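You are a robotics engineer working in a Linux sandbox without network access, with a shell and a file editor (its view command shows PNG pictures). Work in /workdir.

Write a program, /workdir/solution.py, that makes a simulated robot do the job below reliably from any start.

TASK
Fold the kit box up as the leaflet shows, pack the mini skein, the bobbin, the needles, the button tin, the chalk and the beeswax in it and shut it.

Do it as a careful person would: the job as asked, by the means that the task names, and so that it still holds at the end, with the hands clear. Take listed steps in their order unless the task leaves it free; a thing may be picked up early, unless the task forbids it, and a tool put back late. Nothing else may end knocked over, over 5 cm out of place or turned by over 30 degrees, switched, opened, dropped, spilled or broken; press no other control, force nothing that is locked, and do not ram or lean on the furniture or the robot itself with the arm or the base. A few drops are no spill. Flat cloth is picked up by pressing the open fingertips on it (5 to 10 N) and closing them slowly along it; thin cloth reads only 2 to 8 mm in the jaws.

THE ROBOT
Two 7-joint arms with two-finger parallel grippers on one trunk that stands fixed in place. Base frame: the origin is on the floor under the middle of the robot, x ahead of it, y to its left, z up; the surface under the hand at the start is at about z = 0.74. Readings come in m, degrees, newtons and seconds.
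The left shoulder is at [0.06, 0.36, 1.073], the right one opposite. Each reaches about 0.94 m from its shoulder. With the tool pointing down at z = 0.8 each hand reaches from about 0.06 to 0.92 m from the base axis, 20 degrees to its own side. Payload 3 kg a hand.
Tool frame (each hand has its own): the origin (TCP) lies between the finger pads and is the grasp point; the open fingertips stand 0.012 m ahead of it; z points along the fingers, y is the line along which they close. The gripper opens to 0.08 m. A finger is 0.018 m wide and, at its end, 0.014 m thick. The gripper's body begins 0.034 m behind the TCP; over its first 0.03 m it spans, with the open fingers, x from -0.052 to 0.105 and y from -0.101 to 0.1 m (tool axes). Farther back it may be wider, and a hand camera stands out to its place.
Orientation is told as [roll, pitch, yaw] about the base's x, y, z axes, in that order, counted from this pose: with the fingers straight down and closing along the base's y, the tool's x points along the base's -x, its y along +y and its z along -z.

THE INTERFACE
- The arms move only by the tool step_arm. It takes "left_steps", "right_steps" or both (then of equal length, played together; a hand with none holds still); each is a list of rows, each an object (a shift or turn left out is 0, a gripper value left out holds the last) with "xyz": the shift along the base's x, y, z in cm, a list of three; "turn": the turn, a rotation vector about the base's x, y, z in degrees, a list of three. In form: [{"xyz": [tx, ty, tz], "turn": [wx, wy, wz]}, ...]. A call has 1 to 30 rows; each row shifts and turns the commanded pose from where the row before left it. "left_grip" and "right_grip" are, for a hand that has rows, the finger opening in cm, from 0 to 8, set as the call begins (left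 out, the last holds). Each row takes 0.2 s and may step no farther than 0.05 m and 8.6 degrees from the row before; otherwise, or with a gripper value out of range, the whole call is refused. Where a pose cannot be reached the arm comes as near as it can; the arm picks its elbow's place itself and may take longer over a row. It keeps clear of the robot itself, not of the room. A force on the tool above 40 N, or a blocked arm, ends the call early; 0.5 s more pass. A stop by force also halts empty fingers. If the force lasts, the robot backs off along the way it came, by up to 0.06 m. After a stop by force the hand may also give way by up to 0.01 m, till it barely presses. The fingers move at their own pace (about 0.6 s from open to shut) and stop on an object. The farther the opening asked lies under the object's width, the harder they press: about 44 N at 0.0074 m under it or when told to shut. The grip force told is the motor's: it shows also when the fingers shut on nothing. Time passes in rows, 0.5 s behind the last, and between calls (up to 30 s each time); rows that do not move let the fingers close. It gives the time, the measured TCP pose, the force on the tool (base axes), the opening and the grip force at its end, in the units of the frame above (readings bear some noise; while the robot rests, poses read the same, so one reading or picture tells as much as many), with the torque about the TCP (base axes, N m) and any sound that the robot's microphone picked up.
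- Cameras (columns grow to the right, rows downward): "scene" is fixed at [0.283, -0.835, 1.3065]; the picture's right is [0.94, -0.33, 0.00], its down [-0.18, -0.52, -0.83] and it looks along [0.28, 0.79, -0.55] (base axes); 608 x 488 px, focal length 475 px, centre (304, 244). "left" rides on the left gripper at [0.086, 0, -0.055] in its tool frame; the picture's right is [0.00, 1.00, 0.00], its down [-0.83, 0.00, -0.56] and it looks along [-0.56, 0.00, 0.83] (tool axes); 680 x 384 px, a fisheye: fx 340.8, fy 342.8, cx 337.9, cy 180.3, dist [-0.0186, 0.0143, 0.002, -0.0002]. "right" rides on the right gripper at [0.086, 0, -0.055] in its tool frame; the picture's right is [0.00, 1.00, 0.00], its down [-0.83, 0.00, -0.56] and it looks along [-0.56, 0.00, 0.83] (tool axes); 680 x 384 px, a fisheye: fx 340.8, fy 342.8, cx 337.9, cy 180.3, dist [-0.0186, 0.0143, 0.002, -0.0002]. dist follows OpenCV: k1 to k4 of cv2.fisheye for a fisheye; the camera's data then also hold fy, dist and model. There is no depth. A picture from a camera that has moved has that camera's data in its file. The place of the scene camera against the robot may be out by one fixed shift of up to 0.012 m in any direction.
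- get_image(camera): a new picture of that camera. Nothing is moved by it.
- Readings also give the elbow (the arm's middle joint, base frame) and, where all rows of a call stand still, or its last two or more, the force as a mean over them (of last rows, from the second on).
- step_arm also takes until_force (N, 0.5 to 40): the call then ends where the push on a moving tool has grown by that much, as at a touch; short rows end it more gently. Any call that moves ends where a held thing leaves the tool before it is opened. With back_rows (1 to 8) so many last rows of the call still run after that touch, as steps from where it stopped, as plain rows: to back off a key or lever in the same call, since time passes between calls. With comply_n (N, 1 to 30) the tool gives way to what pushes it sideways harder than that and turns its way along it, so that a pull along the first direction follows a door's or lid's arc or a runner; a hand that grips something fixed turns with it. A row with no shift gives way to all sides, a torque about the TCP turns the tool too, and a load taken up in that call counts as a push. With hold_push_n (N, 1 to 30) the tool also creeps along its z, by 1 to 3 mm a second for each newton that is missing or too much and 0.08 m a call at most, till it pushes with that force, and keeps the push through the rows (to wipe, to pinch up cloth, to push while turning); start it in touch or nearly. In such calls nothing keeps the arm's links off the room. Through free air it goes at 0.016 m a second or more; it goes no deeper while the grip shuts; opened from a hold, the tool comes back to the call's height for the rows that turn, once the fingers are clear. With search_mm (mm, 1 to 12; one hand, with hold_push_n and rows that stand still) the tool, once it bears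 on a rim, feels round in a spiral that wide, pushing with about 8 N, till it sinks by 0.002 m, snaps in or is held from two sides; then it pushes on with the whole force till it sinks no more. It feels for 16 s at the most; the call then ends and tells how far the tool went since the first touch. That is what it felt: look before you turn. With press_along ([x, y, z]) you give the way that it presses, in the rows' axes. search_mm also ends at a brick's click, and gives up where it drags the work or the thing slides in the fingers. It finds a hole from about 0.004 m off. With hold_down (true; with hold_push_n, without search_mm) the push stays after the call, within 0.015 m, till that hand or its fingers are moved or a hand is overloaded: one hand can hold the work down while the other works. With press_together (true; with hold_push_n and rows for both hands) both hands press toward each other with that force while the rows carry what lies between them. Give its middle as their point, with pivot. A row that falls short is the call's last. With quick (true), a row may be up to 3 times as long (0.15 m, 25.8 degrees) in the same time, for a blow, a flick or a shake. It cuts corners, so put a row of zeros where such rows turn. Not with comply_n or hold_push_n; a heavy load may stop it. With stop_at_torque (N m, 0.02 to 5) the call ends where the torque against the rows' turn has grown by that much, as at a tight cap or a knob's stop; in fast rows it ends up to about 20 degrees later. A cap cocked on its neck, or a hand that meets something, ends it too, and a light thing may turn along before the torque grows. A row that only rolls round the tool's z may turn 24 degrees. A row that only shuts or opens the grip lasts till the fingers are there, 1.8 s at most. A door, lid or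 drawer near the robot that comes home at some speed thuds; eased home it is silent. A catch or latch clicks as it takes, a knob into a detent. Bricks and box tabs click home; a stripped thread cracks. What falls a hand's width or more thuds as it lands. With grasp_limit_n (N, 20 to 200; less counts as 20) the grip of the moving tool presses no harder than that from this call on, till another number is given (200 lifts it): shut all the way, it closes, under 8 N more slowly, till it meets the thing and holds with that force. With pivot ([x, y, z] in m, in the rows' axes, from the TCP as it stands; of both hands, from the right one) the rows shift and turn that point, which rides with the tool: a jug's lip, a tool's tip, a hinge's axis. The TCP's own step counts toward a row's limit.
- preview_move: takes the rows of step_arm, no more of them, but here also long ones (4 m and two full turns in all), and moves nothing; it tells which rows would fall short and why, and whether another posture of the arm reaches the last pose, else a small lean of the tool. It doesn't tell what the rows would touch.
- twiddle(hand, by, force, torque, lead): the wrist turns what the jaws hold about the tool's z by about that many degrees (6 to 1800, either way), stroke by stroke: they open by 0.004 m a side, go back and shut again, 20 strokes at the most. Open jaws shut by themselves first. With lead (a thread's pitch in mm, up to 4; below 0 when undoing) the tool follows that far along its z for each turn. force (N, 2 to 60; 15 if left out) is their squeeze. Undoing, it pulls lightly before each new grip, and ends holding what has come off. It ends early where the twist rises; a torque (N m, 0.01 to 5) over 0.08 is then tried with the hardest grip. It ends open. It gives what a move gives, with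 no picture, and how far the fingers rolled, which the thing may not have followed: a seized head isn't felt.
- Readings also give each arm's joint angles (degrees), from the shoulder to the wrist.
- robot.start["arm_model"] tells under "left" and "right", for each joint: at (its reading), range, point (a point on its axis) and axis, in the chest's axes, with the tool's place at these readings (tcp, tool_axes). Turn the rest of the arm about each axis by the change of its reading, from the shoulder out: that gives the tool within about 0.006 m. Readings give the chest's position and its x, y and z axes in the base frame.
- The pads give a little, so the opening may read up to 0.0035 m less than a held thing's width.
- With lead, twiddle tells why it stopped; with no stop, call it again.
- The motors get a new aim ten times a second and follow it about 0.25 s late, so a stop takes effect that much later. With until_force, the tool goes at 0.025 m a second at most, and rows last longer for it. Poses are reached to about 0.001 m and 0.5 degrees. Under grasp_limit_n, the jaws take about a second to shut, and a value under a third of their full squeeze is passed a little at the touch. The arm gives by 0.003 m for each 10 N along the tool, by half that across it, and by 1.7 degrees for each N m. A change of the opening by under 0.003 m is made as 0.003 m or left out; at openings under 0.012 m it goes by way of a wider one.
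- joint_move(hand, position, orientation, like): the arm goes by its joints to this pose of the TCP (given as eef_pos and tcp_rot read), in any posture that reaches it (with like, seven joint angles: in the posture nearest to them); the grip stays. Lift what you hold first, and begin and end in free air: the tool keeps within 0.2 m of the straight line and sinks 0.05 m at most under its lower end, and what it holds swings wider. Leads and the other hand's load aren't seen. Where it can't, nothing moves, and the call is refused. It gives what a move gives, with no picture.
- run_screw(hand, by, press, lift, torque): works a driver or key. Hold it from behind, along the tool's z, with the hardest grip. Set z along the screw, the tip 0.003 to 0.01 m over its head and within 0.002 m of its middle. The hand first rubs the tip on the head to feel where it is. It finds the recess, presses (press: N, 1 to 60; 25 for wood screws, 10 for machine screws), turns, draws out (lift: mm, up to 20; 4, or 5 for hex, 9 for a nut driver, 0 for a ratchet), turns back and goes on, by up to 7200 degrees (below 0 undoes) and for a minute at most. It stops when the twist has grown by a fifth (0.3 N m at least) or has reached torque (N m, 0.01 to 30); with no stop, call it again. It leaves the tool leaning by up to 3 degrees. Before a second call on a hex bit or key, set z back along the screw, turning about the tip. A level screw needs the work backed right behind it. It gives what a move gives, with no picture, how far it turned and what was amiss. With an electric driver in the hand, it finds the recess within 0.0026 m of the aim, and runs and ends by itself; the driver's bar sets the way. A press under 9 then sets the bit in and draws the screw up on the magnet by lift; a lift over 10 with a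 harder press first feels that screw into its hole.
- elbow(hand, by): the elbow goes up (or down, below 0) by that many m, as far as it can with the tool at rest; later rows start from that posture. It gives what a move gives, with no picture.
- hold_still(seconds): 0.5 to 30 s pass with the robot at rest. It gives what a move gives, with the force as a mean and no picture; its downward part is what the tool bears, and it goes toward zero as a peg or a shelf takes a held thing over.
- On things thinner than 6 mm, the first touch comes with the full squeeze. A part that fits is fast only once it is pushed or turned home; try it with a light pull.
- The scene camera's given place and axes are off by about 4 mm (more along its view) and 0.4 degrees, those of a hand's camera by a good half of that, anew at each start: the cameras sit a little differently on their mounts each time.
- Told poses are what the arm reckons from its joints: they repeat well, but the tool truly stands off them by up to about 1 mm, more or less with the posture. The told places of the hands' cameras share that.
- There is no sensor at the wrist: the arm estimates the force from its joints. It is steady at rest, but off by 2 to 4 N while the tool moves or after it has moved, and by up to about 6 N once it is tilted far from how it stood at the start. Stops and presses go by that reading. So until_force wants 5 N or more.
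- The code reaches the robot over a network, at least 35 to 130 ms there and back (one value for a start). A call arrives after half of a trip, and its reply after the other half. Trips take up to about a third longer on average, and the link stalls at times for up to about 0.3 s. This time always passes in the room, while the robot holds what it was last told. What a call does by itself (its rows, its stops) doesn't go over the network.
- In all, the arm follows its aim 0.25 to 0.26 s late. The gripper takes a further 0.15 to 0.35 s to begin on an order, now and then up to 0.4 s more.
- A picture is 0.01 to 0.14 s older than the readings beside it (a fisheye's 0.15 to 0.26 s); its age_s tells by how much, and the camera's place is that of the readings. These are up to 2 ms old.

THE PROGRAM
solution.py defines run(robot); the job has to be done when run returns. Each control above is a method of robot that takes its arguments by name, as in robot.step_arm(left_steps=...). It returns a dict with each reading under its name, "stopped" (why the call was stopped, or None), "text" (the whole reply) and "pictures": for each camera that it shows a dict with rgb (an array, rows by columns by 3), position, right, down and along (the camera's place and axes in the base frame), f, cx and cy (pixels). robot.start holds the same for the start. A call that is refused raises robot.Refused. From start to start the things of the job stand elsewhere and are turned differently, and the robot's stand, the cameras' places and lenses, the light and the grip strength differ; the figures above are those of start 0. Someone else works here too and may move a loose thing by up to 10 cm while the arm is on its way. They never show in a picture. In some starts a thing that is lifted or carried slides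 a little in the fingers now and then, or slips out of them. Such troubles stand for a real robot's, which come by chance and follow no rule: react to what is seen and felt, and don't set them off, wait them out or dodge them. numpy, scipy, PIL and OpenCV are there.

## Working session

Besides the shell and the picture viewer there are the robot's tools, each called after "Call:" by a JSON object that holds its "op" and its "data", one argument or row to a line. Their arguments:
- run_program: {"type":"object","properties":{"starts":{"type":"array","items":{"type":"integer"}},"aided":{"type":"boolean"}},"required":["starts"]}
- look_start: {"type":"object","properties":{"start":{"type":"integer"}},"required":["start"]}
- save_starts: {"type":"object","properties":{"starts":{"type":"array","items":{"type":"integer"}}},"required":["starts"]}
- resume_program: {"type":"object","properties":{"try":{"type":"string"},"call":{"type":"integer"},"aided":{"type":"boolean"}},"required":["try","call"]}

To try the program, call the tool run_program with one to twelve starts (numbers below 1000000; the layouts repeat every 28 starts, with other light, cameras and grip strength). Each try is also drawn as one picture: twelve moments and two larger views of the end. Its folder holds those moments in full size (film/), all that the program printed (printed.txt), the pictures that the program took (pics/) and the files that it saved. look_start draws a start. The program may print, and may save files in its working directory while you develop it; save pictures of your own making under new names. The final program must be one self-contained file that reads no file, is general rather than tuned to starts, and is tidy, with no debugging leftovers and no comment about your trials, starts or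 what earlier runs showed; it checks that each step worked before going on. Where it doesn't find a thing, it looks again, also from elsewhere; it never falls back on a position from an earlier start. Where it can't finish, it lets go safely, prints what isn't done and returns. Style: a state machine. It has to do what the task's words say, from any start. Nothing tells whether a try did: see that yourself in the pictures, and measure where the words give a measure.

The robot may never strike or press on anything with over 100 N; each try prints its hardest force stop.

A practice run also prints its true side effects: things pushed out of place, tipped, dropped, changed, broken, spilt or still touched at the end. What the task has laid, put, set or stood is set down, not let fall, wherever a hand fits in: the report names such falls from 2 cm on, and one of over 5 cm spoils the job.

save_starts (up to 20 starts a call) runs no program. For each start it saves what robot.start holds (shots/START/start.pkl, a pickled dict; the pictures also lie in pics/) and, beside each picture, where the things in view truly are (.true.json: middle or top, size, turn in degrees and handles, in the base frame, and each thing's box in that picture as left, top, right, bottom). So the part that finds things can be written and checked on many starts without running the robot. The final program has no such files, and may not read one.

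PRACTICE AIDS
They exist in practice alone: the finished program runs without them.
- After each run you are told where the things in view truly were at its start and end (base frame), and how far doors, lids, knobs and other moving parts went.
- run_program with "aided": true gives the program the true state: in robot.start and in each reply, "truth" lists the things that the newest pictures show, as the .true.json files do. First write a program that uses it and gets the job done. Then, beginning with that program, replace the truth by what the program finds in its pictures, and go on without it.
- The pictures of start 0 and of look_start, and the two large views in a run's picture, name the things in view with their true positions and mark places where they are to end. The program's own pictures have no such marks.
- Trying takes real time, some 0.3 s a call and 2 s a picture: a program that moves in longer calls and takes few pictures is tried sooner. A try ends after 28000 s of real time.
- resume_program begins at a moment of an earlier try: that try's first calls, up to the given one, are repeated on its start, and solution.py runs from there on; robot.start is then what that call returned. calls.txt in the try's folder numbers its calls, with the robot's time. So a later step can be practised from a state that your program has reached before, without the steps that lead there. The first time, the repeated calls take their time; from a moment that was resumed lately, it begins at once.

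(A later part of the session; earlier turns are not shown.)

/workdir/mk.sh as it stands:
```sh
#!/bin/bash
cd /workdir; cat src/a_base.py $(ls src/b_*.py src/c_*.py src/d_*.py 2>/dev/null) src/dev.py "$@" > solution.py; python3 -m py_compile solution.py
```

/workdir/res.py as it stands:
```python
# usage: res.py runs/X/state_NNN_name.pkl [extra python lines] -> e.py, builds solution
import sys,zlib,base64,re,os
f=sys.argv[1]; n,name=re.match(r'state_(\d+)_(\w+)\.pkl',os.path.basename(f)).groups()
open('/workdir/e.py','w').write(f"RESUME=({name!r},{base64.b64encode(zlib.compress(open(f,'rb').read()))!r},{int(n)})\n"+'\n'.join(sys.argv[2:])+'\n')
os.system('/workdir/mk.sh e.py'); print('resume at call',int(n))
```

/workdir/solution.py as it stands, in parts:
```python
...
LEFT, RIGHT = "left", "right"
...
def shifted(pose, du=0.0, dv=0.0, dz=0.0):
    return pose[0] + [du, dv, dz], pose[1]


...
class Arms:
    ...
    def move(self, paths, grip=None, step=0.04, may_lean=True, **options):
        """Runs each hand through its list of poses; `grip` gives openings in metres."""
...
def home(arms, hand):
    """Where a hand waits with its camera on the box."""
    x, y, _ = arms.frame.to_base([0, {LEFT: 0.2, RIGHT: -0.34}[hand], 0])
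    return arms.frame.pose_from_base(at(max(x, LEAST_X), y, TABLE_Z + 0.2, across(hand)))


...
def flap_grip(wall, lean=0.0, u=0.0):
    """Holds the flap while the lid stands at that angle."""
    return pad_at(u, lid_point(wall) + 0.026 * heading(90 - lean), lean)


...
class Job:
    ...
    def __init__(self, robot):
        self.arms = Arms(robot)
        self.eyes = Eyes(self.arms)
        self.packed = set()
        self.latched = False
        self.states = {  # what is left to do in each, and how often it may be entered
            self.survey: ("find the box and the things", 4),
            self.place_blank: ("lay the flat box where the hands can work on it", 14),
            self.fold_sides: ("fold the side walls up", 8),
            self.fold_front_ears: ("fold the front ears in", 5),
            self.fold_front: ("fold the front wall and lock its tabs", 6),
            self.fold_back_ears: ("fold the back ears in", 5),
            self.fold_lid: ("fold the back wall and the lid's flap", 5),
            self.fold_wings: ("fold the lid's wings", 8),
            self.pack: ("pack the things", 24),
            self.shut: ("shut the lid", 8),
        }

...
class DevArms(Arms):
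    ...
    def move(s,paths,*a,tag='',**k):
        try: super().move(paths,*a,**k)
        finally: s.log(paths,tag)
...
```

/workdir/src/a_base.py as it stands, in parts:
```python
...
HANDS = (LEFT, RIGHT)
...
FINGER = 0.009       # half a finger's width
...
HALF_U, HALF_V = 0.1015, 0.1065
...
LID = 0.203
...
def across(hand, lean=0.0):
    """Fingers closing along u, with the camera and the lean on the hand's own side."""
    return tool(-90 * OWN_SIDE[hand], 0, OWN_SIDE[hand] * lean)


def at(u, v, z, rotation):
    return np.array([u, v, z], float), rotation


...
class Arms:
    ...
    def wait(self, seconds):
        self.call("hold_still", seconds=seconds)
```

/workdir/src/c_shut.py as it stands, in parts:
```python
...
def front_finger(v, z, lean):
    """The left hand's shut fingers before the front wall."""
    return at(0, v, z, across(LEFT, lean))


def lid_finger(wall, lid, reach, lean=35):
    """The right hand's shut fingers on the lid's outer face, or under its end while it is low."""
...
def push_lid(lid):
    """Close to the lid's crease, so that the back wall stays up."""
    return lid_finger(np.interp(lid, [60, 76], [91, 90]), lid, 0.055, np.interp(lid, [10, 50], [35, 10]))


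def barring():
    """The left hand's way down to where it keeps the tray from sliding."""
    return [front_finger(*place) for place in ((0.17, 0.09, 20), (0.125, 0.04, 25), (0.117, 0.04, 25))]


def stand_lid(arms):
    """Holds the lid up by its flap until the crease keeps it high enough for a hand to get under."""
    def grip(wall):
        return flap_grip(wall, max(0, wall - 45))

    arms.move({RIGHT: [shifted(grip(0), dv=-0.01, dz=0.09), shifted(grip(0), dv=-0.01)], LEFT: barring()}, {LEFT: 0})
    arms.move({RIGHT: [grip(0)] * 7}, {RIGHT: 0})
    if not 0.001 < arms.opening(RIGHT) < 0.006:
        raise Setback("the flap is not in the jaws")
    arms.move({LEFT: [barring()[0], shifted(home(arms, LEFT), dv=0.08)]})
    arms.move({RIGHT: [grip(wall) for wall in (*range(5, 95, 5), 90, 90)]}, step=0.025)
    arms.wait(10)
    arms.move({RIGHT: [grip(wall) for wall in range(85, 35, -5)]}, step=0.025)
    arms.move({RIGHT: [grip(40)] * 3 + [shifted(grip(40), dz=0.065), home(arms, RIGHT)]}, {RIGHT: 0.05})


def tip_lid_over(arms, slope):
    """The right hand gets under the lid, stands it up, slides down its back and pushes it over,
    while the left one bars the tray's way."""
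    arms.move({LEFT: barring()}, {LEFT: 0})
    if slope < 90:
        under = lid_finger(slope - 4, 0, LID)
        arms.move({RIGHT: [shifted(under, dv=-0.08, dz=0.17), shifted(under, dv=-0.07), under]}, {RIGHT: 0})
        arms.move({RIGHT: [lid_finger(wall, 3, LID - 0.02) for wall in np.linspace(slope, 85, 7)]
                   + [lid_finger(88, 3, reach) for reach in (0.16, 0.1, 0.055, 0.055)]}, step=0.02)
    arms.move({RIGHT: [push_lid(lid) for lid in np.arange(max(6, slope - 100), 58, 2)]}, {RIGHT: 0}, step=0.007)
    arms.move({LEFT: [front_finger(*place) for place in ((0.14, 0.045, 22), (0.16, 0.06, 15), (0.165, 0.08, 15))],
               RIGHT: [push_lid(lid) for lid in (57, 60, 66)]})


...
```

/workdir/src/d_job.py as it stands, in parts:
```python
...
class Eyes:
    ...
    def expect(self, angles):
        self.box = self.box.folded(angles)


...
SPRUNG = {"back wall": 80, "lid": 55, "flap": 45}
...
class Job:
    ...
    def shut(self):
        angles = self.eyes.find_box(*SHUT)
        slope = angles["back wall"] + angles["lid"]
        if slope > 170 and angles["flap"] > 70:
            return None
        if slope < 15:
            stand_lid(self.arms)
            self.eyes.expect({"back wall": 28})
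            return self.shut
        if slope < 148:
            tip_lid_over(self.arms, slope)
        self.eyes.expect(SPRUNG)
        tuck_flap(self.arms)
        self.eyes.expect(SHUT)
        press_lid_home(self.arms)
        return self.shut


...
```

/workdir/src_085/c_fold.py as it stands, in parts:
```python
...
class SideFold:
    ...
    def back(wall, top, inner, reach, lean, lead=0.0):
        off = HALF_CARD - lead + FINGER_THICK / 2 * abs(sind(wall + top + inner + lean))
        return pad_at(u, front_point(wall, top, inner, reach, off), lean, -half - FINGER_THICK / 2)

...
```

Call:
{"op": "run_program", "data": {
  "starts": [101],
  "aided": true
}}

```text
start 101: the program ran to its end; ended at 39 s after 37 calls; force stops 0; side effects: none; picture: runs/096_start101/film.png
truly, at the start (base frame, m): kit box middle [0.39, -0.028, 0.741], turned 180.0 degrees; mini skein middle [0.378, 0.307, 0.75], turned -179.0 degrees; kit box inside top [0.39, -0.029, 0.743], turned 180.0 degrees; bobbin middle [0.335, 0.394, 0.75], turned 33.0 degrees; needles middle [0.418, 0.424, 0.748], turned 176.0 degrees; button tin middle [0.512, 0.305, 0.749], turned -69.0 degrees; chalk middle [0.543, 0.21, 0.748], turned -179.0 degrees; beeswax middle [0.298, 0.285, 0.748], turned 73.0 degrees; kit box left front ear middle [0.519, 0.104, 0.741], turned to -0.0 degrees (shut 90.0, open 0.0); kit box front wall middle [0.391, 0.106, 0.741], turned to -0.0 degrees (shut 90.0, open 0.0); kit box left side middle [0.518, -0.028, 0.741], turned to 0.0 degrees (shut 90.0, open 0.0); kit box wall top middle [0.391, 0.136, 0.741], turned to -0.0 degrees (shut 90.0, open 0.0); kit box inner wall middle [0.391, 0.165, 0.741], turned to 0.0 degrees (shut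 90.0, open 0.0); kit box right front ear middle [0.263, 0.106, 0.741], turned to -0.0 degrees (shut 90.0, open 0.0); kit box left back ear middle [0.518, -0.161, 0.741], turned to 0.0 degrees (shut 90.0, open 0.0); kit box right side middle [0.262, -0.027, 0.741], turned to 0.0 degrees (shut 90.0, open 0.0)
truly, at the end (base frame, m): kit box middle [0.39, -0.028, 0.741], turned 180.0 degrees; mini skein middle [0.378, 0.307, 0.75], turned -179.0 degrees; kit box inside top [0.39, -0.029, 0.743], turned 180.0 degrees; bobbin middle [0.335, 0.394, 0.75], turned 33.0 degrees; needles middle [0.418, 0.424, 0.748], turned 176.0 degrees; button tin middle [0.512, 0.305, 0.749], turned -69.0 degrees; chalk middle [0.543, 0.21, 0.748], turned -179.0 degrees; beeswax middle [0.298, 0.285, 0.748], turned 73.0 degrees; kit box left side middle [0.518, -0.028, 0.741], turned to 0.0 degrees (shut 90.0, open 0.0); kit box left front ear middle [0.519, 0.104, 0.741], turned to -0.0 degrees (shut 90.0, open 0.0); kit box lid flap middle [0.388, -0.412, 0.741], turned to 0.0 degrees (shut 90.0, open 0.0); kit box front wall middle [0.391, 0.106, 0.741], turned to -0.0 degrees (shut 90.0, open 0.0); kit box wall top middle [0.391, 0.136, 0.741], turned to -0.0 degrees (shut 90.0, open 0.0); kit box left back ear middle [0.518, -0.161, 0.741], turned to 0.0 degrees (shut 90.0, open 0.0); kit box left lid wing middle [0.507, -0.293, 0.741], turned to 0.0 degrees (shut 90.0, open 0.0); kit box inner wall middle [0.391, 0.165, 0.741], turned to 0.0 degrees (shut 90.0, open 0.0)
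truly, parts that move: kit box left front ear turns from 90 (shut) to 0 (open) degrees: -0 at the start, -0 to -0 on the way, -0 at the end; kit box front wall turns from 90 (shut) to 0 (open) degrees: -0 at the start, -0 to -0 on the way, -0 at the end; kit box left side turns from 90 (shut) to 0 (open) degrees: 0 at the start, 0 to 0 on the way, 0 at the end; kit box wall top turns from 90 (shut) to 0 (open) degrees: -0 at the start, -0 to -0 on the way, -0 at the end; kit box inner wall turns from 90 (shut) to 0 (open) degrees: 0 at the start, 0 to 0 on the way, 0 at the end; kit box right front ear turns from 90 (shut) to 0 (open) degrees: -0 at the start, -0 to -0 on the way, -0 at the end; kit box left back ear turns from 90 (shut) to 0 (open) degrees: 0 at the start, 0 to 0 on the way, 0 at the end; kit box right side turns from 90 (shut) to 0 (open) degrees: 0 at the start, 0 to 0 on the way, 0 at the end
0.41 25 [(45, 90), (40, 90), (35, 95)]
0.41 35 [(45, 95), (40, 100), (35, 100)]
0.45 25 [(45, 95), (40, 100), (35, 100)]
0.45 35 [(45, 95), (40, 100), (35, 100)]
0.5 25 [(45, 105), (40, 105), (35, 105)]
0.5 35 [(45, 100), (40, 100), (35, 105)]
```

```bash
cd /workdir && python3 - <<'E'
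p='src/c_shut.py'; s=open(p).read()
s=s.replace('''    arms.move({LEFT: [barring()[0], shifted(home(arms, LEFT), dv=0.08)]})
''','')
s=s.replace("(0.125, 0.04, 25), (0.117, 0.04, 25))]","(0.125, 0.04, 35), (0.116, 0.04, 35))]")
s=s.replace("flap_grip(wall, max(0, wall - 45))","flap_grip(wall, np.clip(wall - 45, 0, 40))")
s=s.replace('''home(arms, RIGHT)]}, {RIGHT: 0.05})''','''home(arms, RIGHT)],
               LEFT: [*barring()[::-1], home(arms, LEFT)]}, {RIGHT: 0.05})''')
open(p,'w').write(s)
E
python3 v/fake.py 17 0| uniq | head; python3 res.py runs/091_start101/state_358_shut.pkl MAXSET=2; sed -i 's/self.shut: ("shut the lid", 8)/self.shut: ("shut the lid", 4)/' solution.py
```

```text
  lean [-8. -1.] w 0.03370912528670956 z 0.0065
  lean [15.  0.] w 0.034641016151377546 z 0.0065
The box is folded, packed and shut.
=== layout 17 t=675
  pull needles 90
The box is folded, packed and shut.
=== layout 0 t=690
resume at call 358
```

Call:
{"op": "resume_program", "data": {
  "try": "091_start101",
  "call": 358,
  "aided": true
}}

```text
start 101: the program ran to its end; ended at 733 s after 28 calls; force stops 0; side effects: none; picture: runs/097_start101/film.png
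truly, at the start (base frame, m): kit box middle [0.39, -0.028, 0.741], turned 180.0 degrees; mini skein middle [0.378, 0.307, 0.75], turned -179.0 degrees; kit box inside top [0.39, -0.029, 0.743], turned 180.0 degrees; bobbin middle [0.335, 0.394, 0.75], turned 33.0 degrees; needles middle [0.418, 0.424, 0.748], turned 176.0 degrees; button tin middle [0.512, 0.305, 0.749], turned -69.0 degrees; chalk middle [0.543, 0.21, 0.748], turned -179.0 degrees; beeswax middle [0.298, 0.285, 0.748], turned 73.0 degrees; kit box left front ear middle [0.519, 0.104, 0.741], turned to -0.0 degrees (shut 90.0, open 0.0); kit box front wall middle [0.391, 0.106, 0.741], turned to -0.0 degrees (shut 90.0, open 0.0); kit box left side middle [0.518, -0.028, 0.741], turned to 0.0 degrees (shut 90.0, open 0.0); kit box wall top middle [0.391, 0.136, 0.741], turned to -0.0 degrees (shut 90.0, open 0.0); kit box inner wall middle [0.391, 0.165, 0.741], turned to 0.0 degrees (shut 90.0, open 0.0); kit box right front ear middle [0.263, 0.106, 0.741], turned to -0.0 degrees (shut 90.0, open 0.0); kit box left back ear middle [0.518, -0.161, 0.741], turned to 0.0 degrees (shut 90.0, open 0.0); kit box right side middle [0.262, -0.027, 0.741], turned to 0.0 degrees (shut 90.0, open 0.0)
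truly, at the end (base frame, m): kit box middle [0.417, -0.109, 0.741], turned -180.0 degrees; kit box wall top middle [0.416, -0.005, 0.795], turned to 80.8 degrees (shut 90.0, open 0.0); kit box front wall middle [0.416, -0.002, 0.768], turned to 89.5 degrees (shut 90.0, open 0.0); kit box inner wall middle [0.416, -0.009, 0.77], turned to 98.4 degrees (shut 90.0, open 0.0); kit box lid middle [0.417, -0.116, 0.792], turned to 93.7 degrees (shut 90.0, open 0.0); kit box left side middle [0.518, -0.108, 0.768], turned to 89.9 degrees (shut 90.0, open 0.0); kit box right side middle [0.315, -0.11, 0.768], turned to 89.5 degrees (shut 90.0, open 0.0); kit box back wall middle [0.417, -0.217, 0.768], turned to 87.7 degrees (shut 90.0, open 0.0); kit box leaflet middle [0.736, -0.126, 0.873], turned -84.0 degrees
truly, parts that move: kit box left front ear turns from 90 (shut) to 0 (open) degrees: -0 at the start, -0 to -0 on the way, -0 at the end; kit box front wall turns from 90 (shut) to 0 (open) degrees: -0 at the start, -0 to 89.9 on the way, 89.5 at the end; kit box left side turns from 90 (shut) to 0 (open) degrees: 0 at the start, 0 to 89.9 on the way, 89.9 at the end; kit box wall top turns from 90 (shut) to 0 (open) degrees: -0 at the start, -0 to 80.8 on the way, 80.8 at the end; kit box inner wall turns from 90 (shut) to 0 (open) degrees: 0 at the start, 0 to 99.1 on the way, 98.4 at the end; kit box right front ear turns from 90 (shut) to 0 (open) degrees: -0 at the start, -0 to -0 on the way, -0 at the end; kit box left back ear turns from 90 (shut) to 0 (open) degrees: 0 at the start, 0 to 90.9 on the way, 89.6 at the end; kit box right side turns from 90 (shut) to 0 (open) degrees: 0 at the start, 0 to 89.6 on the way, 89.5 at the end
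The box is folded, packed and shut.
END  | -0,1 y-0 WT=81 FL=86 FW=90 IW=98 LW=96 LID=94 RW=96 LS=90 RS=90 BW=88 LBE=90 RBE=90
```

```bash
cd /workdir; cut -c1-250 runs/097_start101/log.txt | sed -e 's/RS=.*IW=[0-9/]*//' | head -42
```

```text
=== shut #358
656s #359 go_home L 3,200,200 F-0,1,0 s-0 R 2,-340,200 F-0,-1,2 s-0 | -1,1 y-0 WT=80 FL=48 FW=90 IW=99 LW=96 RW=96 LS=90
   == track 0.3s #361 (0.418,-0.112,-0.0) q=1.00 err 0.8,-0.8,-0.0  BW=1 LID=0/-0 RW=97/96 LW=97/96 FL=50/48
660s #362 stand_lid R -1,-372,28 F-0,-1,2 s-1 L -0,116,40 F0,2,-0 s7 | -1,-0 y0 RS=90
662s #363 stand_lid R -0,-363,29 F-1,-2,5 w2.4g38 s-1 | 0,1 y0 FL=89
666s #364 stand_lid R -1,-90,277 F1,-2,4 w2.3g38 s20 | 0,1 y0 WT=81 FL=38 IW=98 LID=13
677s #365 stand_lid L -0,117,41 F0,1,0 s7 R -1,-90,277 F0,-3,4 w2.3g38 s20 | 0,1 y0 
680s #366 stand_lid R -1,-303,192 F-1,-2,3 w2.3g38 s5 | -1,1 y0 FL=50 LID=4
685s #367 stand_lid R 2,-340,200 F-1,-1,2 w50.3g0 s-3 L 2,200,201 F-1,1,1 s-0 | -1,1 y0 FL=49 LID=1
=== shut #367
687s #368 go_home L 2,200,201 F-1,1,1 s-0 R 2,-340,200 F-0,-1,2 s-3 | -1,1 y0 
   == track 0.3s #370 (0.418,-0.112,0.2) q=0.94 err 0.9,-1.2,0.2  BW=30 LID=2/1 RW=98/96 LW=99/96 FL=14/49
689s #371 tip_lid_ov L 0,116,41 F-0,1,-0 s10 | -1,0 y-0 
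692s #372 tip_lid_ov R -1,-331,99 F-1,-1,1 s3 | -1,1 y-0 FL=66
697s #373 tip_lid_ov R 0,-117,110 F-1,-1,-0 s-0 | -1,0 y-0 LID=9 BW=84 LBE=91
703s #374 tip_lid_ov R 0,-62,90 F-2,-1,2 s0 | -1,1 y-0 LID=56 BW=90 RBE=90
704s #375 tip_lid_ov L -1,165,80 F-1,1,1 s1 R 0,-57,81 F-1,-1,2 s-0 | -1,1 y-0 FL=49 LID=64
706s #376 tuck_flap L -0,136,123 F-0,-0,-0 s1 R 1,-54,75 F-2,1,3 s-0 | -1,2 y-0 LID=70
710s #377 tuck_flap L 0,96,99 F-1,7,1 s2 | -1,2 y-0 FL=108
713s #378 tuck_flap L -0,103,66 F0,3,-0 s7 R 1,-52,66 F-2,-3,8 s-0 | -1,2 y-0 FL=106 LID=80
715s #379 tuck_flap L 2,201,201 F-0,0,1 s-0 | -2,2 y-0 LID=83 BW=88
717s #380 press_lid_ R -0,-51,57 F-0,-2,4 s-1 | -1,3 y-0 LID=93
728s #381 press_lid_ L 2,200,201 F-0,0,1 s-0 R -0,-51,57 F0,-1,4 s-1 | -1,3 y-0 
729s #382 press_lid_ R 0,-51,71 F-2,-1,0 s-0 | -1,3 y-0 LID=94 LBE=90
732s #383 press_lid_ R 1,-340,201 F-0,-0,2 s-6 | -1,3 y-0 FL=86
=== shut #383
733s #384 go_home L 3,200,201 F-1,1,1 s-0 R 1,-340,201 F-0,-0,1 s-6 | -1,3 y-0 
   == track 0.3s #386 (0.417,-0.110,0.2) q=1.00 err 0.4,-0.5,0.2  BW=87/88 LID=103/94 RW=98/96 LW=99/96 FL=85/86
*** The box is folded, packed and shut.
*** END  | -0,1 y-0 WT=81 FL=86 FW=90 IW=98 LW=96 LID=94 RW=96 LS=90 RS=90 BW=88 LBE=90 RBE=90
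```

View /workdir/runs/097_start101/film.png

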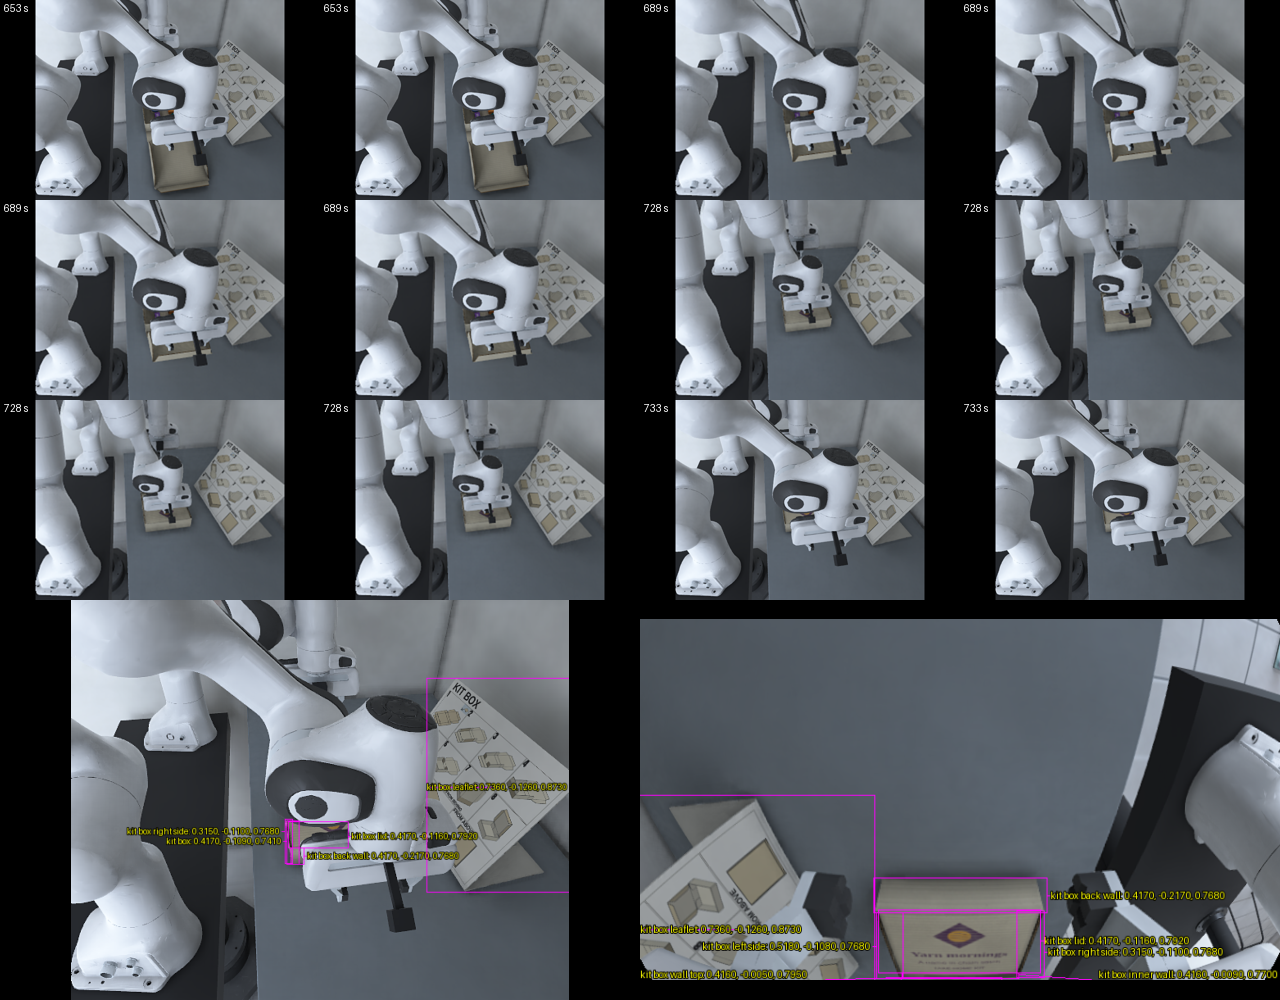

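```bash
cd /workdir; python3 res.py runs/091_start101/state_358_shut.pkl MAXSET=4 '_t=tuck_flap; _n=[0]
def tuck_flap(arms):
    _n[0]+=1
    if _n[0]==1: raise Setback("test")
    _t(arms)'
```

```text
resume at call 358
```

Call:
{"op": "resume_program", "data": {
  "try": "091_start101",
  "call": 358,
  "aided": true
}}

```text
start 101: the program ran to its end; ended at 776 s after 57 calls; force stops 3, the hardest at 40 N; side effects: none; picture: runs/098_start101/film.png
truly, at the start (base frame, m): kit box middle [0.39, -0.028, 0.741], turned 180.0 degrees; mini skein middle [0.378, 0.307, 0.75], turned -179.0 degrees; kit box inside top [0.39, -0.029, 0.743], turned 180.0 degrees; bobbin middle [0.335, 0.394, 0.75], turned 33.0 degrees; needles middle [0.418, 0.424, 0.748], turned 176.0 degrees; button tin middle [0.512, 0.305, 0.749], turned -69.0 degrees; chalk middle [0.543, 0.21, 0.748], turned -179.0 degrees; beeswax middle [0.298, 0.285, 0.748], turned 73.0 degrees; kit box left front ear middle [0.519, 0.104, 0.741], turned to -0.0 degrees (shut 90.0, open 0.0); kit box front wall middle [0.391, 0.106, 0.741], turned to -0.0 degrees (shut 90.0, open 0.0); kit box left side middle [0.518, -0.028, 0.741], turned to 0.0 degrees (shut 90.0, open 0.0); kit box wall top middle [0.391, 0.136, 0.741], turned to -0.0 degrees (shut 90.0, open 0.0); kit box inner wall middle [0.391, 0.165, 0.741], turned to 0.0 degrees (shut 90.0, open 0.0); kit box right front ear middle [0.263, 0.106, 0.741], turned to -0.0 degrees (shut 90.0, open 0.0); kit box left back ear middle [0.518, -0.161, 0.741], turned to 0.0 degrees (shut 90.0, open 0.0); kit box right side middle [0.262, -0.027, 0.741], turned to 0.0 degrees (shut 90.0, open 0.0)
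truly, at the end (base frame, m): kit box middle [0.424, -0.077, 0.741], turned 180.0 degrees; mini skein middle [0.46, -0.119, 0.753], turned -164.0 degrees; kit box inside top [0.424, -0.079, 0.743], turned 180.0 degrees; bobbin middle [0.383, -0.006, 0.753], turned 119.0 degrees; needles middle [0.383, -0.108, 0.751], turned -4.0 degrees; button tin middle [0.381, -0.045, 0.752], turned -75.0 degrees; chalk middle [0.459, -0.06, 0.751], turned 178.0 degrees; beeswax middle [0.46, -0.012, 0.751], turned 2.0 degrees; kit box lid flap middle [0.423, -0.352, 0.931], turned to 56.0 degrees (shut 90.0, open 0.0); kit box lid middle [0.423, -0.298, 0.83], turned to 45.2 degrees (shut 90.0, open 0.0); kit box wall top middle [0.424, 0.026, 0.795], turned to 81.2 degrees (shut 90.0, open 0.0); kit box right lid wing middle [0.328, -0.283, 0.845], turned to 96.0 degrees (shut 90.0, open 0.0); kit box left lid wing middle [0.518, -0.283, 0.845], turned to 96.0 degrees (shut 90.0, open 0.0); kit box front wall middle [0.424, 0.03, 0.768], turned to 89.5 degrees (shut 90.0, open 0.0); kit box left side middle [0.525, -0.077, 0.768], turned to 89.6 degrees (shut 90.0, open 0.0); kit box right side middle [0.322, -0.077, 0.768], turned to 89.2 degrees (shut 90.0, open 0.0)
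truly, parts that move: kit box left front ear turns from 90 (shut) to 0 (open) degrees: -0 at the start, -0 to -0 on the way, -0 at the end; kit box front wall turns from 90 (shut) to 0 (open) degrees: -0 at the start, -0 to 90.5 on the way, 89.5 at the end; kit box left side turns from 90 (shut) to 0 (open) degrees: 0 at the start, 0 to 89.9 on the way, 89.6 at the end; kit box wall top turns from 90 (shut) to 0 (open) degrees: -0 at the start, -0 to 81.2 on the way, 81.2 at the end; kit box inner wall turns from 90 (shut) to 0 (open) degrees: 0 at the start, 0 to 99.1 on the way, 98.2 at the end; kit box right front ear turns from 90 (shut) to 0 (open) degrees: -0 at the start, -0 to -0 on the way, -0 at the end; kit box left back ear turns from 90 (shut) to 0 (open) degrees: 0 at the start, 0 to 91.4 on the way, 91.4 at the end; kit box right side turns from 90 (shut) to 0 (open) degrees: 0 at the start, 0 to 89.6 on the way, 89.2 at the end
Setback while trying to shut the lid: test
Setback while trying to shut the lid: stopped in row 15 (right hand): the force on the tool passed its limit at 40 N (the readings are from after the stop); the commanded pose is now the measured one
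Setback while trying to shut the lid: stopped in row 19 (right hand): the force on the tool passed its limit at 40 N (the readings are from after the stop); the commanded pose is now the measured one
Setback while trying to shut the lid: stopped in row 19 (right hand): the force on the tool passed its limit at 40 N (the readings are from after the stop); the commanded pose is now the measured one
stopped
END  | 1,-1 y1 WT=81 FL=56 FW=90 IW=98 LW=96 LID=45 RW=96 LS=90 RS=89 BW=23 LBE=91 RBE=112
```

```bash
cd /workdir; cut -c1-250 runs/098_start101/log.txt | sed -e 's/RS=.*IW=[0-9/]*//' | tail -n +14
```

```text
692s #372 tip_lid_ov R -0,-330,99 F-1,-1,0 s3 | -0,1 y-0 FL=64
697s #373 tip_lid_ov R 1,-117,110 F-0,-3,-0 s-0 | -0,1 y-0 LID=9 BW=84 LBE=91
703s #374 tip_lid_ov R 0,-63,89 F-1,-2,2 s0 | -1,2 y-0 LID=56 BW=90 RBE=90
704s #375 tip_lid_ov L -0,165,81 F-2,1,1 s1 R 1,-57,81 F-0,-2,2 s-0 | -1,2 y-0 FL=48 LID=65
*** Setback while trying to shut the lid: test
706s #376 back_off L -0,206,140 F-0,-1,-1 s0 R 1,-97,141 F-1,-1,1 s-1 | -0,17 y-0 LID=40 BW=69
708s #377 travel L 3,200,200 F-1,1,0 s-0 | -0,17 y-0 
709s #378 travel R 2,-340,200 F1,-1,2 s-0 | -0,17 y-0 LID=26
711s #379 go_home L 3,200,200 F-1,1,1 s-0 R 2,-340,200 F1,-1,2 s-0 | -0,17 y-0 
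=== shut #379
712s #380 go_home L 3,200,200 F-1,1,1 s-0 R 2,-340,200 F1,-1,2 s-0 | -0,17 y-0 
   == track 0.3s #382 (0.418,-0.097,0.1) q=1.00 err 0.8,-0.6,0.1  BW=39/69 LID=50/26 RW=104/96 LW=103/96 FL=45/48
714s #383 tip_lid_ov L -0,116,40 F-0,1,-0 s9 | -1,-0 y-0 
718s #384 tip_lid_ov R -1,-137,256 F0,-1,2 s-1 | -1,-0 y-0 FL=77 LID=44
721s #385 tip_lid_ov R 1,-119,162 F-2,-2,4 w10.0g0 s-0 STOP stopped in row 15 (right hand): the force on the tool passed its limit at 40 N ( | 1,2 y-0 WT=81 FL=59 IW=98 LID=70
*** Setback while trying to shut the lid: stopped in row 15 (right hand): the force on the tool passed its limit at 40 N (the readings are from after the stop); the commanded pose is now the measured one
723s #386 back_off L -0,157,140 F-0,-1,-0 s1 | 3,23 y-1 FL=62 LID=56
725s #387 back_off R 1,-118,162 F-1,-2,3 w40.0g0 s-0 | 3,23 y-1 FL=61
726s #388 back_off R 0,-158,211 F-0,-1,-1 w40.0g0 s-1 | 3,23 y-1 FL=56 LID=26
729s #389 travel L 2,200,200 F-0,-1,1 s-0 | 3,23 y-1 BW=9
731s #390 travel R 1,-340,200 F-0,-1,2 w40.0g0 s0 | 3,23 y-1 
732s #391 go_home L 2,200,200 F-0,-0,1 s-0 R 1,-340,200 F-0,-1,2 s0 | 3,23 y-1 
=== shut #391
733s #392 go_home L 2,200,200 F-0,-0,1 s-0 R 1,-340,200 F-0,-1,2 s0 | 3,23 y-1 
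   == track 0.3s #394 (0.421,-0.075,-0.9) q=0.96 err 0.3,-0.5,0.1  BW=0/9 LID=39/26 RW=98/96 LW=97/96 FL=-3/56
736s #395 tip_lid_ov L 0,116,40 F0,0,-0 s7 | -0,-0 y-0 
739s #396 tip_lid_ov R 1,-319,128 F-1,-12,8 s-1 | 1,6 y-0 t1 FL=78 LID=39
743s #397 tip_lid_ov R 1,-115,198 F-2,-2,4 w9.7g1 s0 STOP stopped in row 19 (right hand): the force on the tool passed its limit at 40 N ( | -0,-0 y-0 FL=56 LW=98 LID=101 RW=98
*** Setback while trying to shut the lid: stopped in row 19 (right hand): the force on the tool passed its limit at 40 N (the readings are from after the stop); the commanded pose is now the measured one
745s #398 back_off L -0,156,140 F-0,-1,-1 s1 | 3,-0 y1 RBE=112
747s #399 back_off R 1,-116,196 F-1,-1,0 w40.0g0 s0 | -0,-0 y-0 LW=96 LID=76 RW=96 BW=29
748s #400 back_off R 0,-156,247 F-1,0,0 w40.0g0 s-1 | -0,-0 y-0 LID=60
751s #401 travel L -0,200,200 F-1,0,0 s-0 | -0,-0 y-0 FL=57 BW=24
752s #402 travel R 4,-340,200 F1,-1,1 w40.0g0 s0 | 1,-1 y-0 FL=56 LID=45
754s #403 go_home L -0,200,200 F-1,-0,0 s-0 R 4,-340,200 F0,0,2 s0 | 1,-1 y-0 
=== shut #403
755s #404 go_home L -0,200,200 F-1,-0,0 s-0 R 4,-340,200 F0,0,1 s0 | 1,-1 y-0 
   == track 0.3s #406 (0.423,-0.076,-0.7) q=0.84 err 0.8,-0.4,0.3  BW=8/24 LID=44/45 RW=99/96 LW=97/96 FL=-3/56
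757s #407 tip_lid_ov L 0,116,40 F1,-0,1 s8 | -1,0 y-0 LID=44
760s #408 tip_lid_ov R -0,-275,171 F-2,-3,3 s-4 | -1,1 y-0 FL=58 LID=58
765s #409 tip_lid_ov R 2,-115,192 F-0,-2,-0 w1.6g4 s-1 STOP stopped in row 19 (right hand): the force on the tool passed its limit at 40 N ( | 0,-1 y-0 FL=56 LID=78 RS=89
*** Setback while trying to shut the lid: stopped in row 19 (right hand): the force on the tool passed its limit at 40 N (the readings are from after the stop); the commanded pose is now the measured one
767s #410 back_off L -1,156,140 F-1,-2,-1 s1 | 0,-1 y-0 BW=28
768s #411 back_off R 3,-115,192 F-1,-1,-1 w40.0g0 s-1 | 0,-1 y-0 LID=77
770s #412 back_off R 3,-155,242 F-1,-0,0 w40.0g0 s-3 | 0,-1 y-0 LID=61
772s #413 travel L -0,200,200 F-2,0,0 s-0 | 0,-1 y-0 LID=62 BW=23
774s #414 travel R 1,-340,201 F0,-1,1 w40.0g0 s0 | 1,-1 y1 LID=45
776s #415 go_home L -0,200,200 F-2,1,0 s-0 R 1,-340,201 F0,-1,1 s0 | 1,-1 y1 
=== shut #415
*** stopped
*** END  | 1,-1 y1 WT=81 FL=56 FW=90 IW=98 LW=96 LID=45 RW=96 LS=90 RS=89 BW=23 LBE=91 RBE=112
```

```bash
cd /workdir && python3 - <<'E'
p='src/c_shut.py'; s=open(p).read()
a=s.index('def tip_lid_over'); b=s.index('def tuck_flap')
s=s[:a]+'''def sweep_lid_up(arms, slope):
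    """The right hand gets under the straight lid, stands it up and slides down its back."""
    under = lid_finger(slope - 4, 0, LID)
    arms.move({RIGHT: [shifted(under, dv=-0.08, dz=0.17), shifted(under, dv=-0.07), under], LEFT: barring()},
              dict.fromkeys(HANDS, 0))
    arms.move({RIGHT: [lid_finger(wall, 3, LID - 0.02) for wall in np.linspace(slope, 85, 7)]
               + [lid_finger(88, 3, reach) for reach in (0.16, 0.1, 0.055, 0.055)]}, step=0.02)


def push_back_wall_up(arms):
    """Comes from behind and low, for a lid that has been bent over before would only bend more."""
    def low(v, z=0.037):
        return at(0, v, z, across(RIGHT, 38))

    arms.move({RIGHT: [low(-0.42, 0.2), low(-0.36)], LEFT: barring()}, dict.fromkeys(HANDS, 0))
    arms.move({RIGHT: [low(-HALF_V - FINGER)]}, step=0.01)
    arms.wait(10)
    arms.move({RIGHT: [low(-HALF_V - FINGER, 0.06)]}, step=0.005)


def tip_lid_over(arms):
    arms.move({RIGHT: [push_lid(lid) for lid in range(6, 58, 2)]}, step=0.007)
    arms.move({LEFT: [front_finger(*place) for place in ((0.14, 0.045, 22), (0.16, 0.06, 15), (0.165, 0.08, 15))],
               RIGHT: [push_lid(lid) for lid in (57, 60, 66)]})


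'''+s[b:]
open(p,'w').write(s)
p='src/d_job.py'; s=open(p).read()
s=s.replace('''        if slope < 148:
            tip_lid_over(self.arms, slope)
        self.eyes.expect(SPRUNG)
''','''        if angles["lid"] < 15 or slope < 40:
            sweep_lid_up(self.arms, slope)
        else:
            push_back_wall_up(self.arms)
        self.eyes.expect(SPRUNG)
        tip_lid_over(self.arms)
''')
open(p,'w').write(s)
E
python3 res.py runs/091_start101/state_358_shut.pkl MAXSET=3 '_t=tuck_flap; _n=[0]
def tuck_flap(arms):
    _n[0]+=1
    if _n[0]==1: raise Setback("test")
    if _n[0]==2: return arms.move({LEFT:[front_finger(0.18,0.12,10),home(arms,LEFT)],RIGHT:[push_lid(k) for k in range(66,85,2)]})
    _t(arms)'
```

```text
resume at call 358
```

Call:
{"op": "resume_program", "data": {
  "try": "091_start101",
  "call": 358,
  "aided": true
}}

```text
start 101: the program ran to its end; ended at 839 s after 63 calls; force stops 2, the hardest at 43 N; side effects: none; picture: runs/099_start101/film.png
truly, at the start (base frame, m): kit box middle [0.39, -0.028, 0.741], turned 180.0 degrees; mini skein middle [0.378, 0.307, 0.75], turned -179.0 degrees; kit box inside top [0.39, -0.029, 0.743], turned 180.0 degrees; bobbin middle [0.335, 0.394, 0.75], turned 33.0 degrees; needles middle [0.418, 0.424, 0.748], turned 176.0 degrees; button tin middle [0.512, 0.305, 0.749], turned -69.0 degrees; chalk middle [0.543, 0.21, 0.748], turned -179.0 degrees; beeswax middle [0.298, 0.285, 0.748], turned 73.0 degrees; kit box left front ear middle [0.519, 0.104, 0.741], turned to -0.0 degrees (shut 90.0, open 0.0); kit box front wall middle [0.391, 0.106, 0.741], turned to -0.0 degrees (shut 90.0, open 0.0); kit box left side middle [0.518, -0.028, 0.741], turned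 to 0.0 degrees (shut 90.0, open 0.0); kit box wall top middle [0.391, 0.136, 0.741], turned to -0.0 degrees (shut 90.0, open 0.0); kit box inner wall middle [0.391, 0.165, 0.741], turned to 0.0 degrees (shut 90.0, open 0.0); kit box right front ear middle [0.263, 0.106, 0.741], turned to -0.0 degrees (shut 90.0, open 0.0); kit box left back ear middle [0.518, -0.161, 0.741], turned to 0.0 degrees (shut 90.0, open 0.0); kit box right side middle [0.262, -0.027, 0.741], turned to 0.0 degrees (shut 90.0, open 0.0)
truly, at the end (base frame, m): kit box middle [0.413, -0.067, 0.741], turned 178.0 degrees; mini skein middle [0.45, -0.122, 0.753], turned -179.0 degrees; kit box inside top [0.413, -0.068, 0.743], turned 178.0 degrees; bobbin middle [0.376, 0.009, 0.753], turned 118.0 degrees; needles middle [0.374, -0.112, 0.751], turned -2.0 degrees; button tin middle [0.373, -0.043, 0.752], turned -73.0 degrees; chalk middle [0.451, -0.056, 0.751], turned 178.0 degrees; beeswax middle [0.453, 0.001, 0.751], turned -1.0 degrees; kit box wall top middle [0.416, 0.037, 0.795], turned to 81.8 degrees (shut 90.0, open 0.0); kit box front wall middle [0.416, 0.04, 0.768], turned to 89.5 degrees (shut 90.0, open 0.0); kit box lid middle [0.41, -0.172, 0.88], turned to 55.5 degrees (shut 90.0, open 0.0); kit box left side middle [0.515, -0.07, 0.768], turned to 89.8 degrees (shut 90.0, open 0.0); kit box right side middle [0.311, -0.064, 0.768], turned to 89.5 degrees (shut 90.0, open 0.0); kit box left lid wing middle [0.506, -0.153, 0.877], turned to 95.6 degrees (shut 90.0, open 0.0); kit box right lid wing middle [0.316, -0.148, 0.877], turned to 95.1 degrees (shut 90.0, open 0.0); kit box back wall middle [0.41, -0.189, 0.763], turned to 53.5 degrees (shut 90.0, open 0.0)
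truly, parts that move: kit box left front ear turns from 90 (shut) to 0 (open) degrees: -0 at the start, -0 to -0 on the way, -0 at the end; kit box front wall turns from 90 (shut) to 0 (open) degrees: -0 at the start, -0 to 90.5 on the way, 89.5 at the end; kit box left side turns from 90 (shut) to 0 (open) degrees: 0 at the start, 0 to 89.9 on the way, 89.8 at the end; kit box wall top turns from 90 (shut) to 0 (open) degrees: -0 at the start, -0 to 81.8 on the way, 81.8 at the end; kit box inner wall turns from 90 (shut) to 0 (open) degrees: 0 at the start, 0 to 99.1 on the way, 98.6 at the end; kit box right front ear turns from 90 (shut) to 0 (open) degrees: -0 at the start, -0 to -0 on the way, -0 at the end; kit box left back ear turns from 90 (shut) to 0 (open) degrees: 0 at the start, 0 to 102.3 on the way, 91.4 at the end; kit box right side turns from 90 (shut) to 0 (open) degrees: 0 at the start, 0 to 89.6 on the way, 89.5 at the end
Setback while trying to shut the lid: test
Setback while trying to shut the lid: stopped in row 26 (right hand): the force on the tool passed its limit at 43 N (the readings are from after the stop); the commanded pose is now the measured one
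Setback while trying to shut the lid: stopped in row 26 (right hand): the force on the tool passed its limit at 42 N (the readings are from after the stop); the commanded pose is now the measured one
stopped
END  | -3,13 y-1 WT=82 FL=38 FW=90 IW=99 LW=96 LID=56 RW=95 LS=90 RS=90 BW=54 LBE=91 RBE=91
```

```bash
cd /workdir; cut -c1-250 runs/099_start101/log.txt | sed -e 's/RS=.*IW=[0-9/]*//' | tail -n +12
```

```text
   == track 0.3s #370 (0.417,-0.112,0.1) q=0.95 err 0.3,-0.4,0.1  BW=29/29 LID=2/1 RW=98/96 LW=99/96 FL=18/49
690s #371 sweep_lid_ R -0,-331,96 F-0,0,0 s3 L -0,117,41 F1,1,1 s6 | -0,0 y-0 FL=50 LID=2
695s #372 sweep_lid_ R 0,-117,110 F-0,-1,-1 s-0 | -0,1 y-0 LID=9 BW=84 LBE=91
701s #373 tip_lid_ov R -0,-63,89 F0,-3,1 s0 | -1,1 y-0 LID=55 BW=90 RBE=90
703s #374 tip_lid_ov L -0,165,81 F0,0,0 s-0 R -0,-57,81 F-1,-2,3 s0 | -1,3 y-0 FL=49 LID=64
*** Setback while trying to shut the lid: test
704s #375 back_off L -0,206,140 F-1,0,2 s0 R -1,-97,141 F-1,-2,1 s-1 | -1,20 y-0 LID=40 BW=69
706s #376 travel L 3,200,200 F-1,0,0 s0 | -1,20 y-0 
708s #377 travel R 2,-341,200 F-1,-2,0 s-0 | -1,20 y-0 LID=26
709s #378 go_home L 3,200,200 F-0,0,1 s0 R 2,-340,200 F-1,-2,1 s-0 | -1,20 y-0 
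=== shut #378
710s #379 go_home L 3,200,200 F-0,0,1 s0 R 2,-340,200 F-1,-2,1 s-0 | -1,20 y-0 
   == track 0.3s #381 (0.417,-0.093,0.2) q=1.00 err 0.6,-1.0,0.2  BW=38/69 LID=50/26 RW=104/96 LW=103/96 FL=45/49
714s #382 push_back_ R 0,-360,37 F-2,-1,0 s5 L -0,116,40 F-1,1,0 s5 | -1,-0 y-0 
719s #383 push_back_ R 1,-115,37 F-1,-2,-1 s-2 | -1,1 y-0 LID=30 BW=90
730s #384 push_back_ L -1,117,40 F-1,3,0 s5 R 1,-115,37 F-1,-2,-1 s-2 | -1,1 y-0 BW=89
731s #385 push_back_ R 1,-115,60 F-1,-2,1 s-1 | -1,1 y-0 LID=33 BW=84
739s #387 tip_lid_ov R 2,-62,90 F1,-1,2 s-1 | -2,1 y-0 WT=81 LID=56 BW=90
740s #388 tip_lid_ov L -1,165,80 F0,0,-1 s0 R 1,-56,81 F-1,-3,4 s-2 | -2,2 y-0 LID=65
743s #389 tuck_flap L 4,201,200 F-2,-1,0 s1 R 1,-52,63 F-0,-1,4 s-3 | -2,2 y-0 LID=82
746s #390 press_lid_ R 1,-51,60 F-2,-0,12 s-3 | -2,2 y-0 LID=87
756s #391 press_lid_ L 4,201,200 F-1,-1,1 s1 R 2,-51,60 F-1,-0,11 s-3 | -2,1 y-0 
758s #392 press_lid_ R 1,-51,70 F-1,-1,0 s-2 | -2,2 y-0 LID=77 BW=89
760s #393 press_lid_ R 3,-340,200 F-1,-2,0 s-2 | -2,2 y-0 FL=38 LID=53 BW=50
=== shut #393
762s #394 go_home L 4,201,200 F-2,-0,1 s1 R 3,-340,200 F-1,-2,1 s-2 | -2,2 y-0 
   == track 0.3s #396 (0.416,-0.092,0.0) q=0.95 err 0.7,-0.7,0.0  BW=43/50 LID=73/53 RW=104/96 LW=104/96 FL=88/38
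765s #397 push_back_ R 1,-359,37 F-1,-0,-1 s8 L -1,116,40 F1,0,1 s0 | -1,1 y-0 LBE=89 RBE=88
771s #398 push_back_ R 2,-117,48 F-5,-8,32 s1 | 0,5 y-0 LID=52 BW=82 RBE=89
781s #399 push_back_ L -0,120,40 F2,5,1 s0 R 3,-117,48 F-3,-7,31 s1 | 0,5 y-0 
783s #400 push_back_ R 1,-115,60 F-0,-1,-0 s1 | 0,1 y-0 LID=56 BW=78 LBE=90
788s #401 tip_lid_ov R 5,-83,113 F-1,-2,6 w9.7g0 s0 STOP stopped in row 26 (right hand): the force on the tool passed its limit at 43 N ( | -1,11 y-1 LID=57 BW=67 LBE=101 RBE=101
*** Setback while trying to shut the lid: stopped in row 26 (right hand): the force on the tool passed its limit at 43 N (the readings are from after the stop); the commanded pose is now the measured one
790s #402 back_off L -1,164,140 F-2,-0,-1 s-0 | 1,12 y-0 WT=82 RBE=102
792s #403 back_off R 4,-83,112 F-1,-0,2 w40.0g0 s-0 | -1,13 y-1 LBE=98 RBE=99
794s #404 back_off R 5,-123,161 F0,-1,-0 w40.0g0 s-0 | -1,13 y-1 LID=56 BW=54 LBE=91
796s #405 travel L 5,200,200 F-2,-0,-0 s-0 | -1,13 y-1 RBE=91
798s #406 travel R 4,-340,200 F0,-0,1 w40.0g0 s-0 | -1,13 y-1 
800s #407 go_home L 4,200,200 F-2,0,0 s-0 R 4,-340,200 F0,-0,1 s-0 | -1,13 y-1 
=== shut #407
801s #408 go_home L 4,200,200 F-2,0,0 s-0 R 4,-340,200 F0,-0,1 s-0 | -1,13 y-1 
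   == track 0.4s #410 (0.416,-0.080,-0.7) q=1.00 err 1.0,-0.6,0.3  BW=59/54 LID=52/56 RW=101/96 LW=101/96 FL=45/38
804s #411 push_back_ R -1,-361,37 F-1,-0,-1 s6 L -0,116,40 F0,0,-0 s4 | -1,-0 y-0 
810s #412 push_back_ R -1,-116,37 F-0,-2,0 s-1 | -1,1 y-0 LID=55 BW=88
820s #413 push_back_ L -0,117,40 F1,2,-0 s4 R -1,-116,37 F-0,-2,1 s-1 | -1,1 y-0 
822s #414 push_back_ R -1,-116,60 F-1,-1,0 s-1 | -1,1 y-0 LID=56 BW=77 LBE=90 RBE=89
828s #415 tip_lid_ov R 4,-84,113 F-0,-3,6 w9.6g0 s-0 STOP stopped in row 26 (right hand): the force on the tool passed its limit at 42 N ( | -2,11 y-1 LID=57 RW=95 BW=67 LBE=101 RBE=102
*** Setback while trying to shut the lid: stopped in row 26 (right hand): the force on the tool passed its limit at 42 N (the readings are from after the stop); the commanded pose is now the measured one
829s #416 back_off L 1,164,139 F-1,0,-2 s0 | 1,11 y-0 LBE=102 RBE=103
831s #417 back_off R 2,-83,111 F0,-1,1 w40.1g0 s-0 | -3,13 y-1 LBE=99 RBE=100
833s #418 back_off R 3,-124,161 F-0,-2,1 w40.1g0 s1 | -3,13 y-1 LID=56 BW=54 LBE=91
835s #419 travel L 2,201,200 F-1,0,-0 s-0 | -3,13 y-1 RBE=91
837s #420 travel R 8,-340,200 F0,-1,1 w40.1g0 s0 | -3,13 y-1 
839s #421 go_home L 1,200,200 F-2,1,1 s-0 R 8,-340,200 F0,-1,1 s0 | -3,13 y-1 
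=== shut #421
*** stopped
*** END  | -3,13 y-1 WT=82 FL=38 FW=90 IW=99 LW=96 LID=56 RW=95 LS=90 RS=90 BW=54 LBE=91 RBE=91
```

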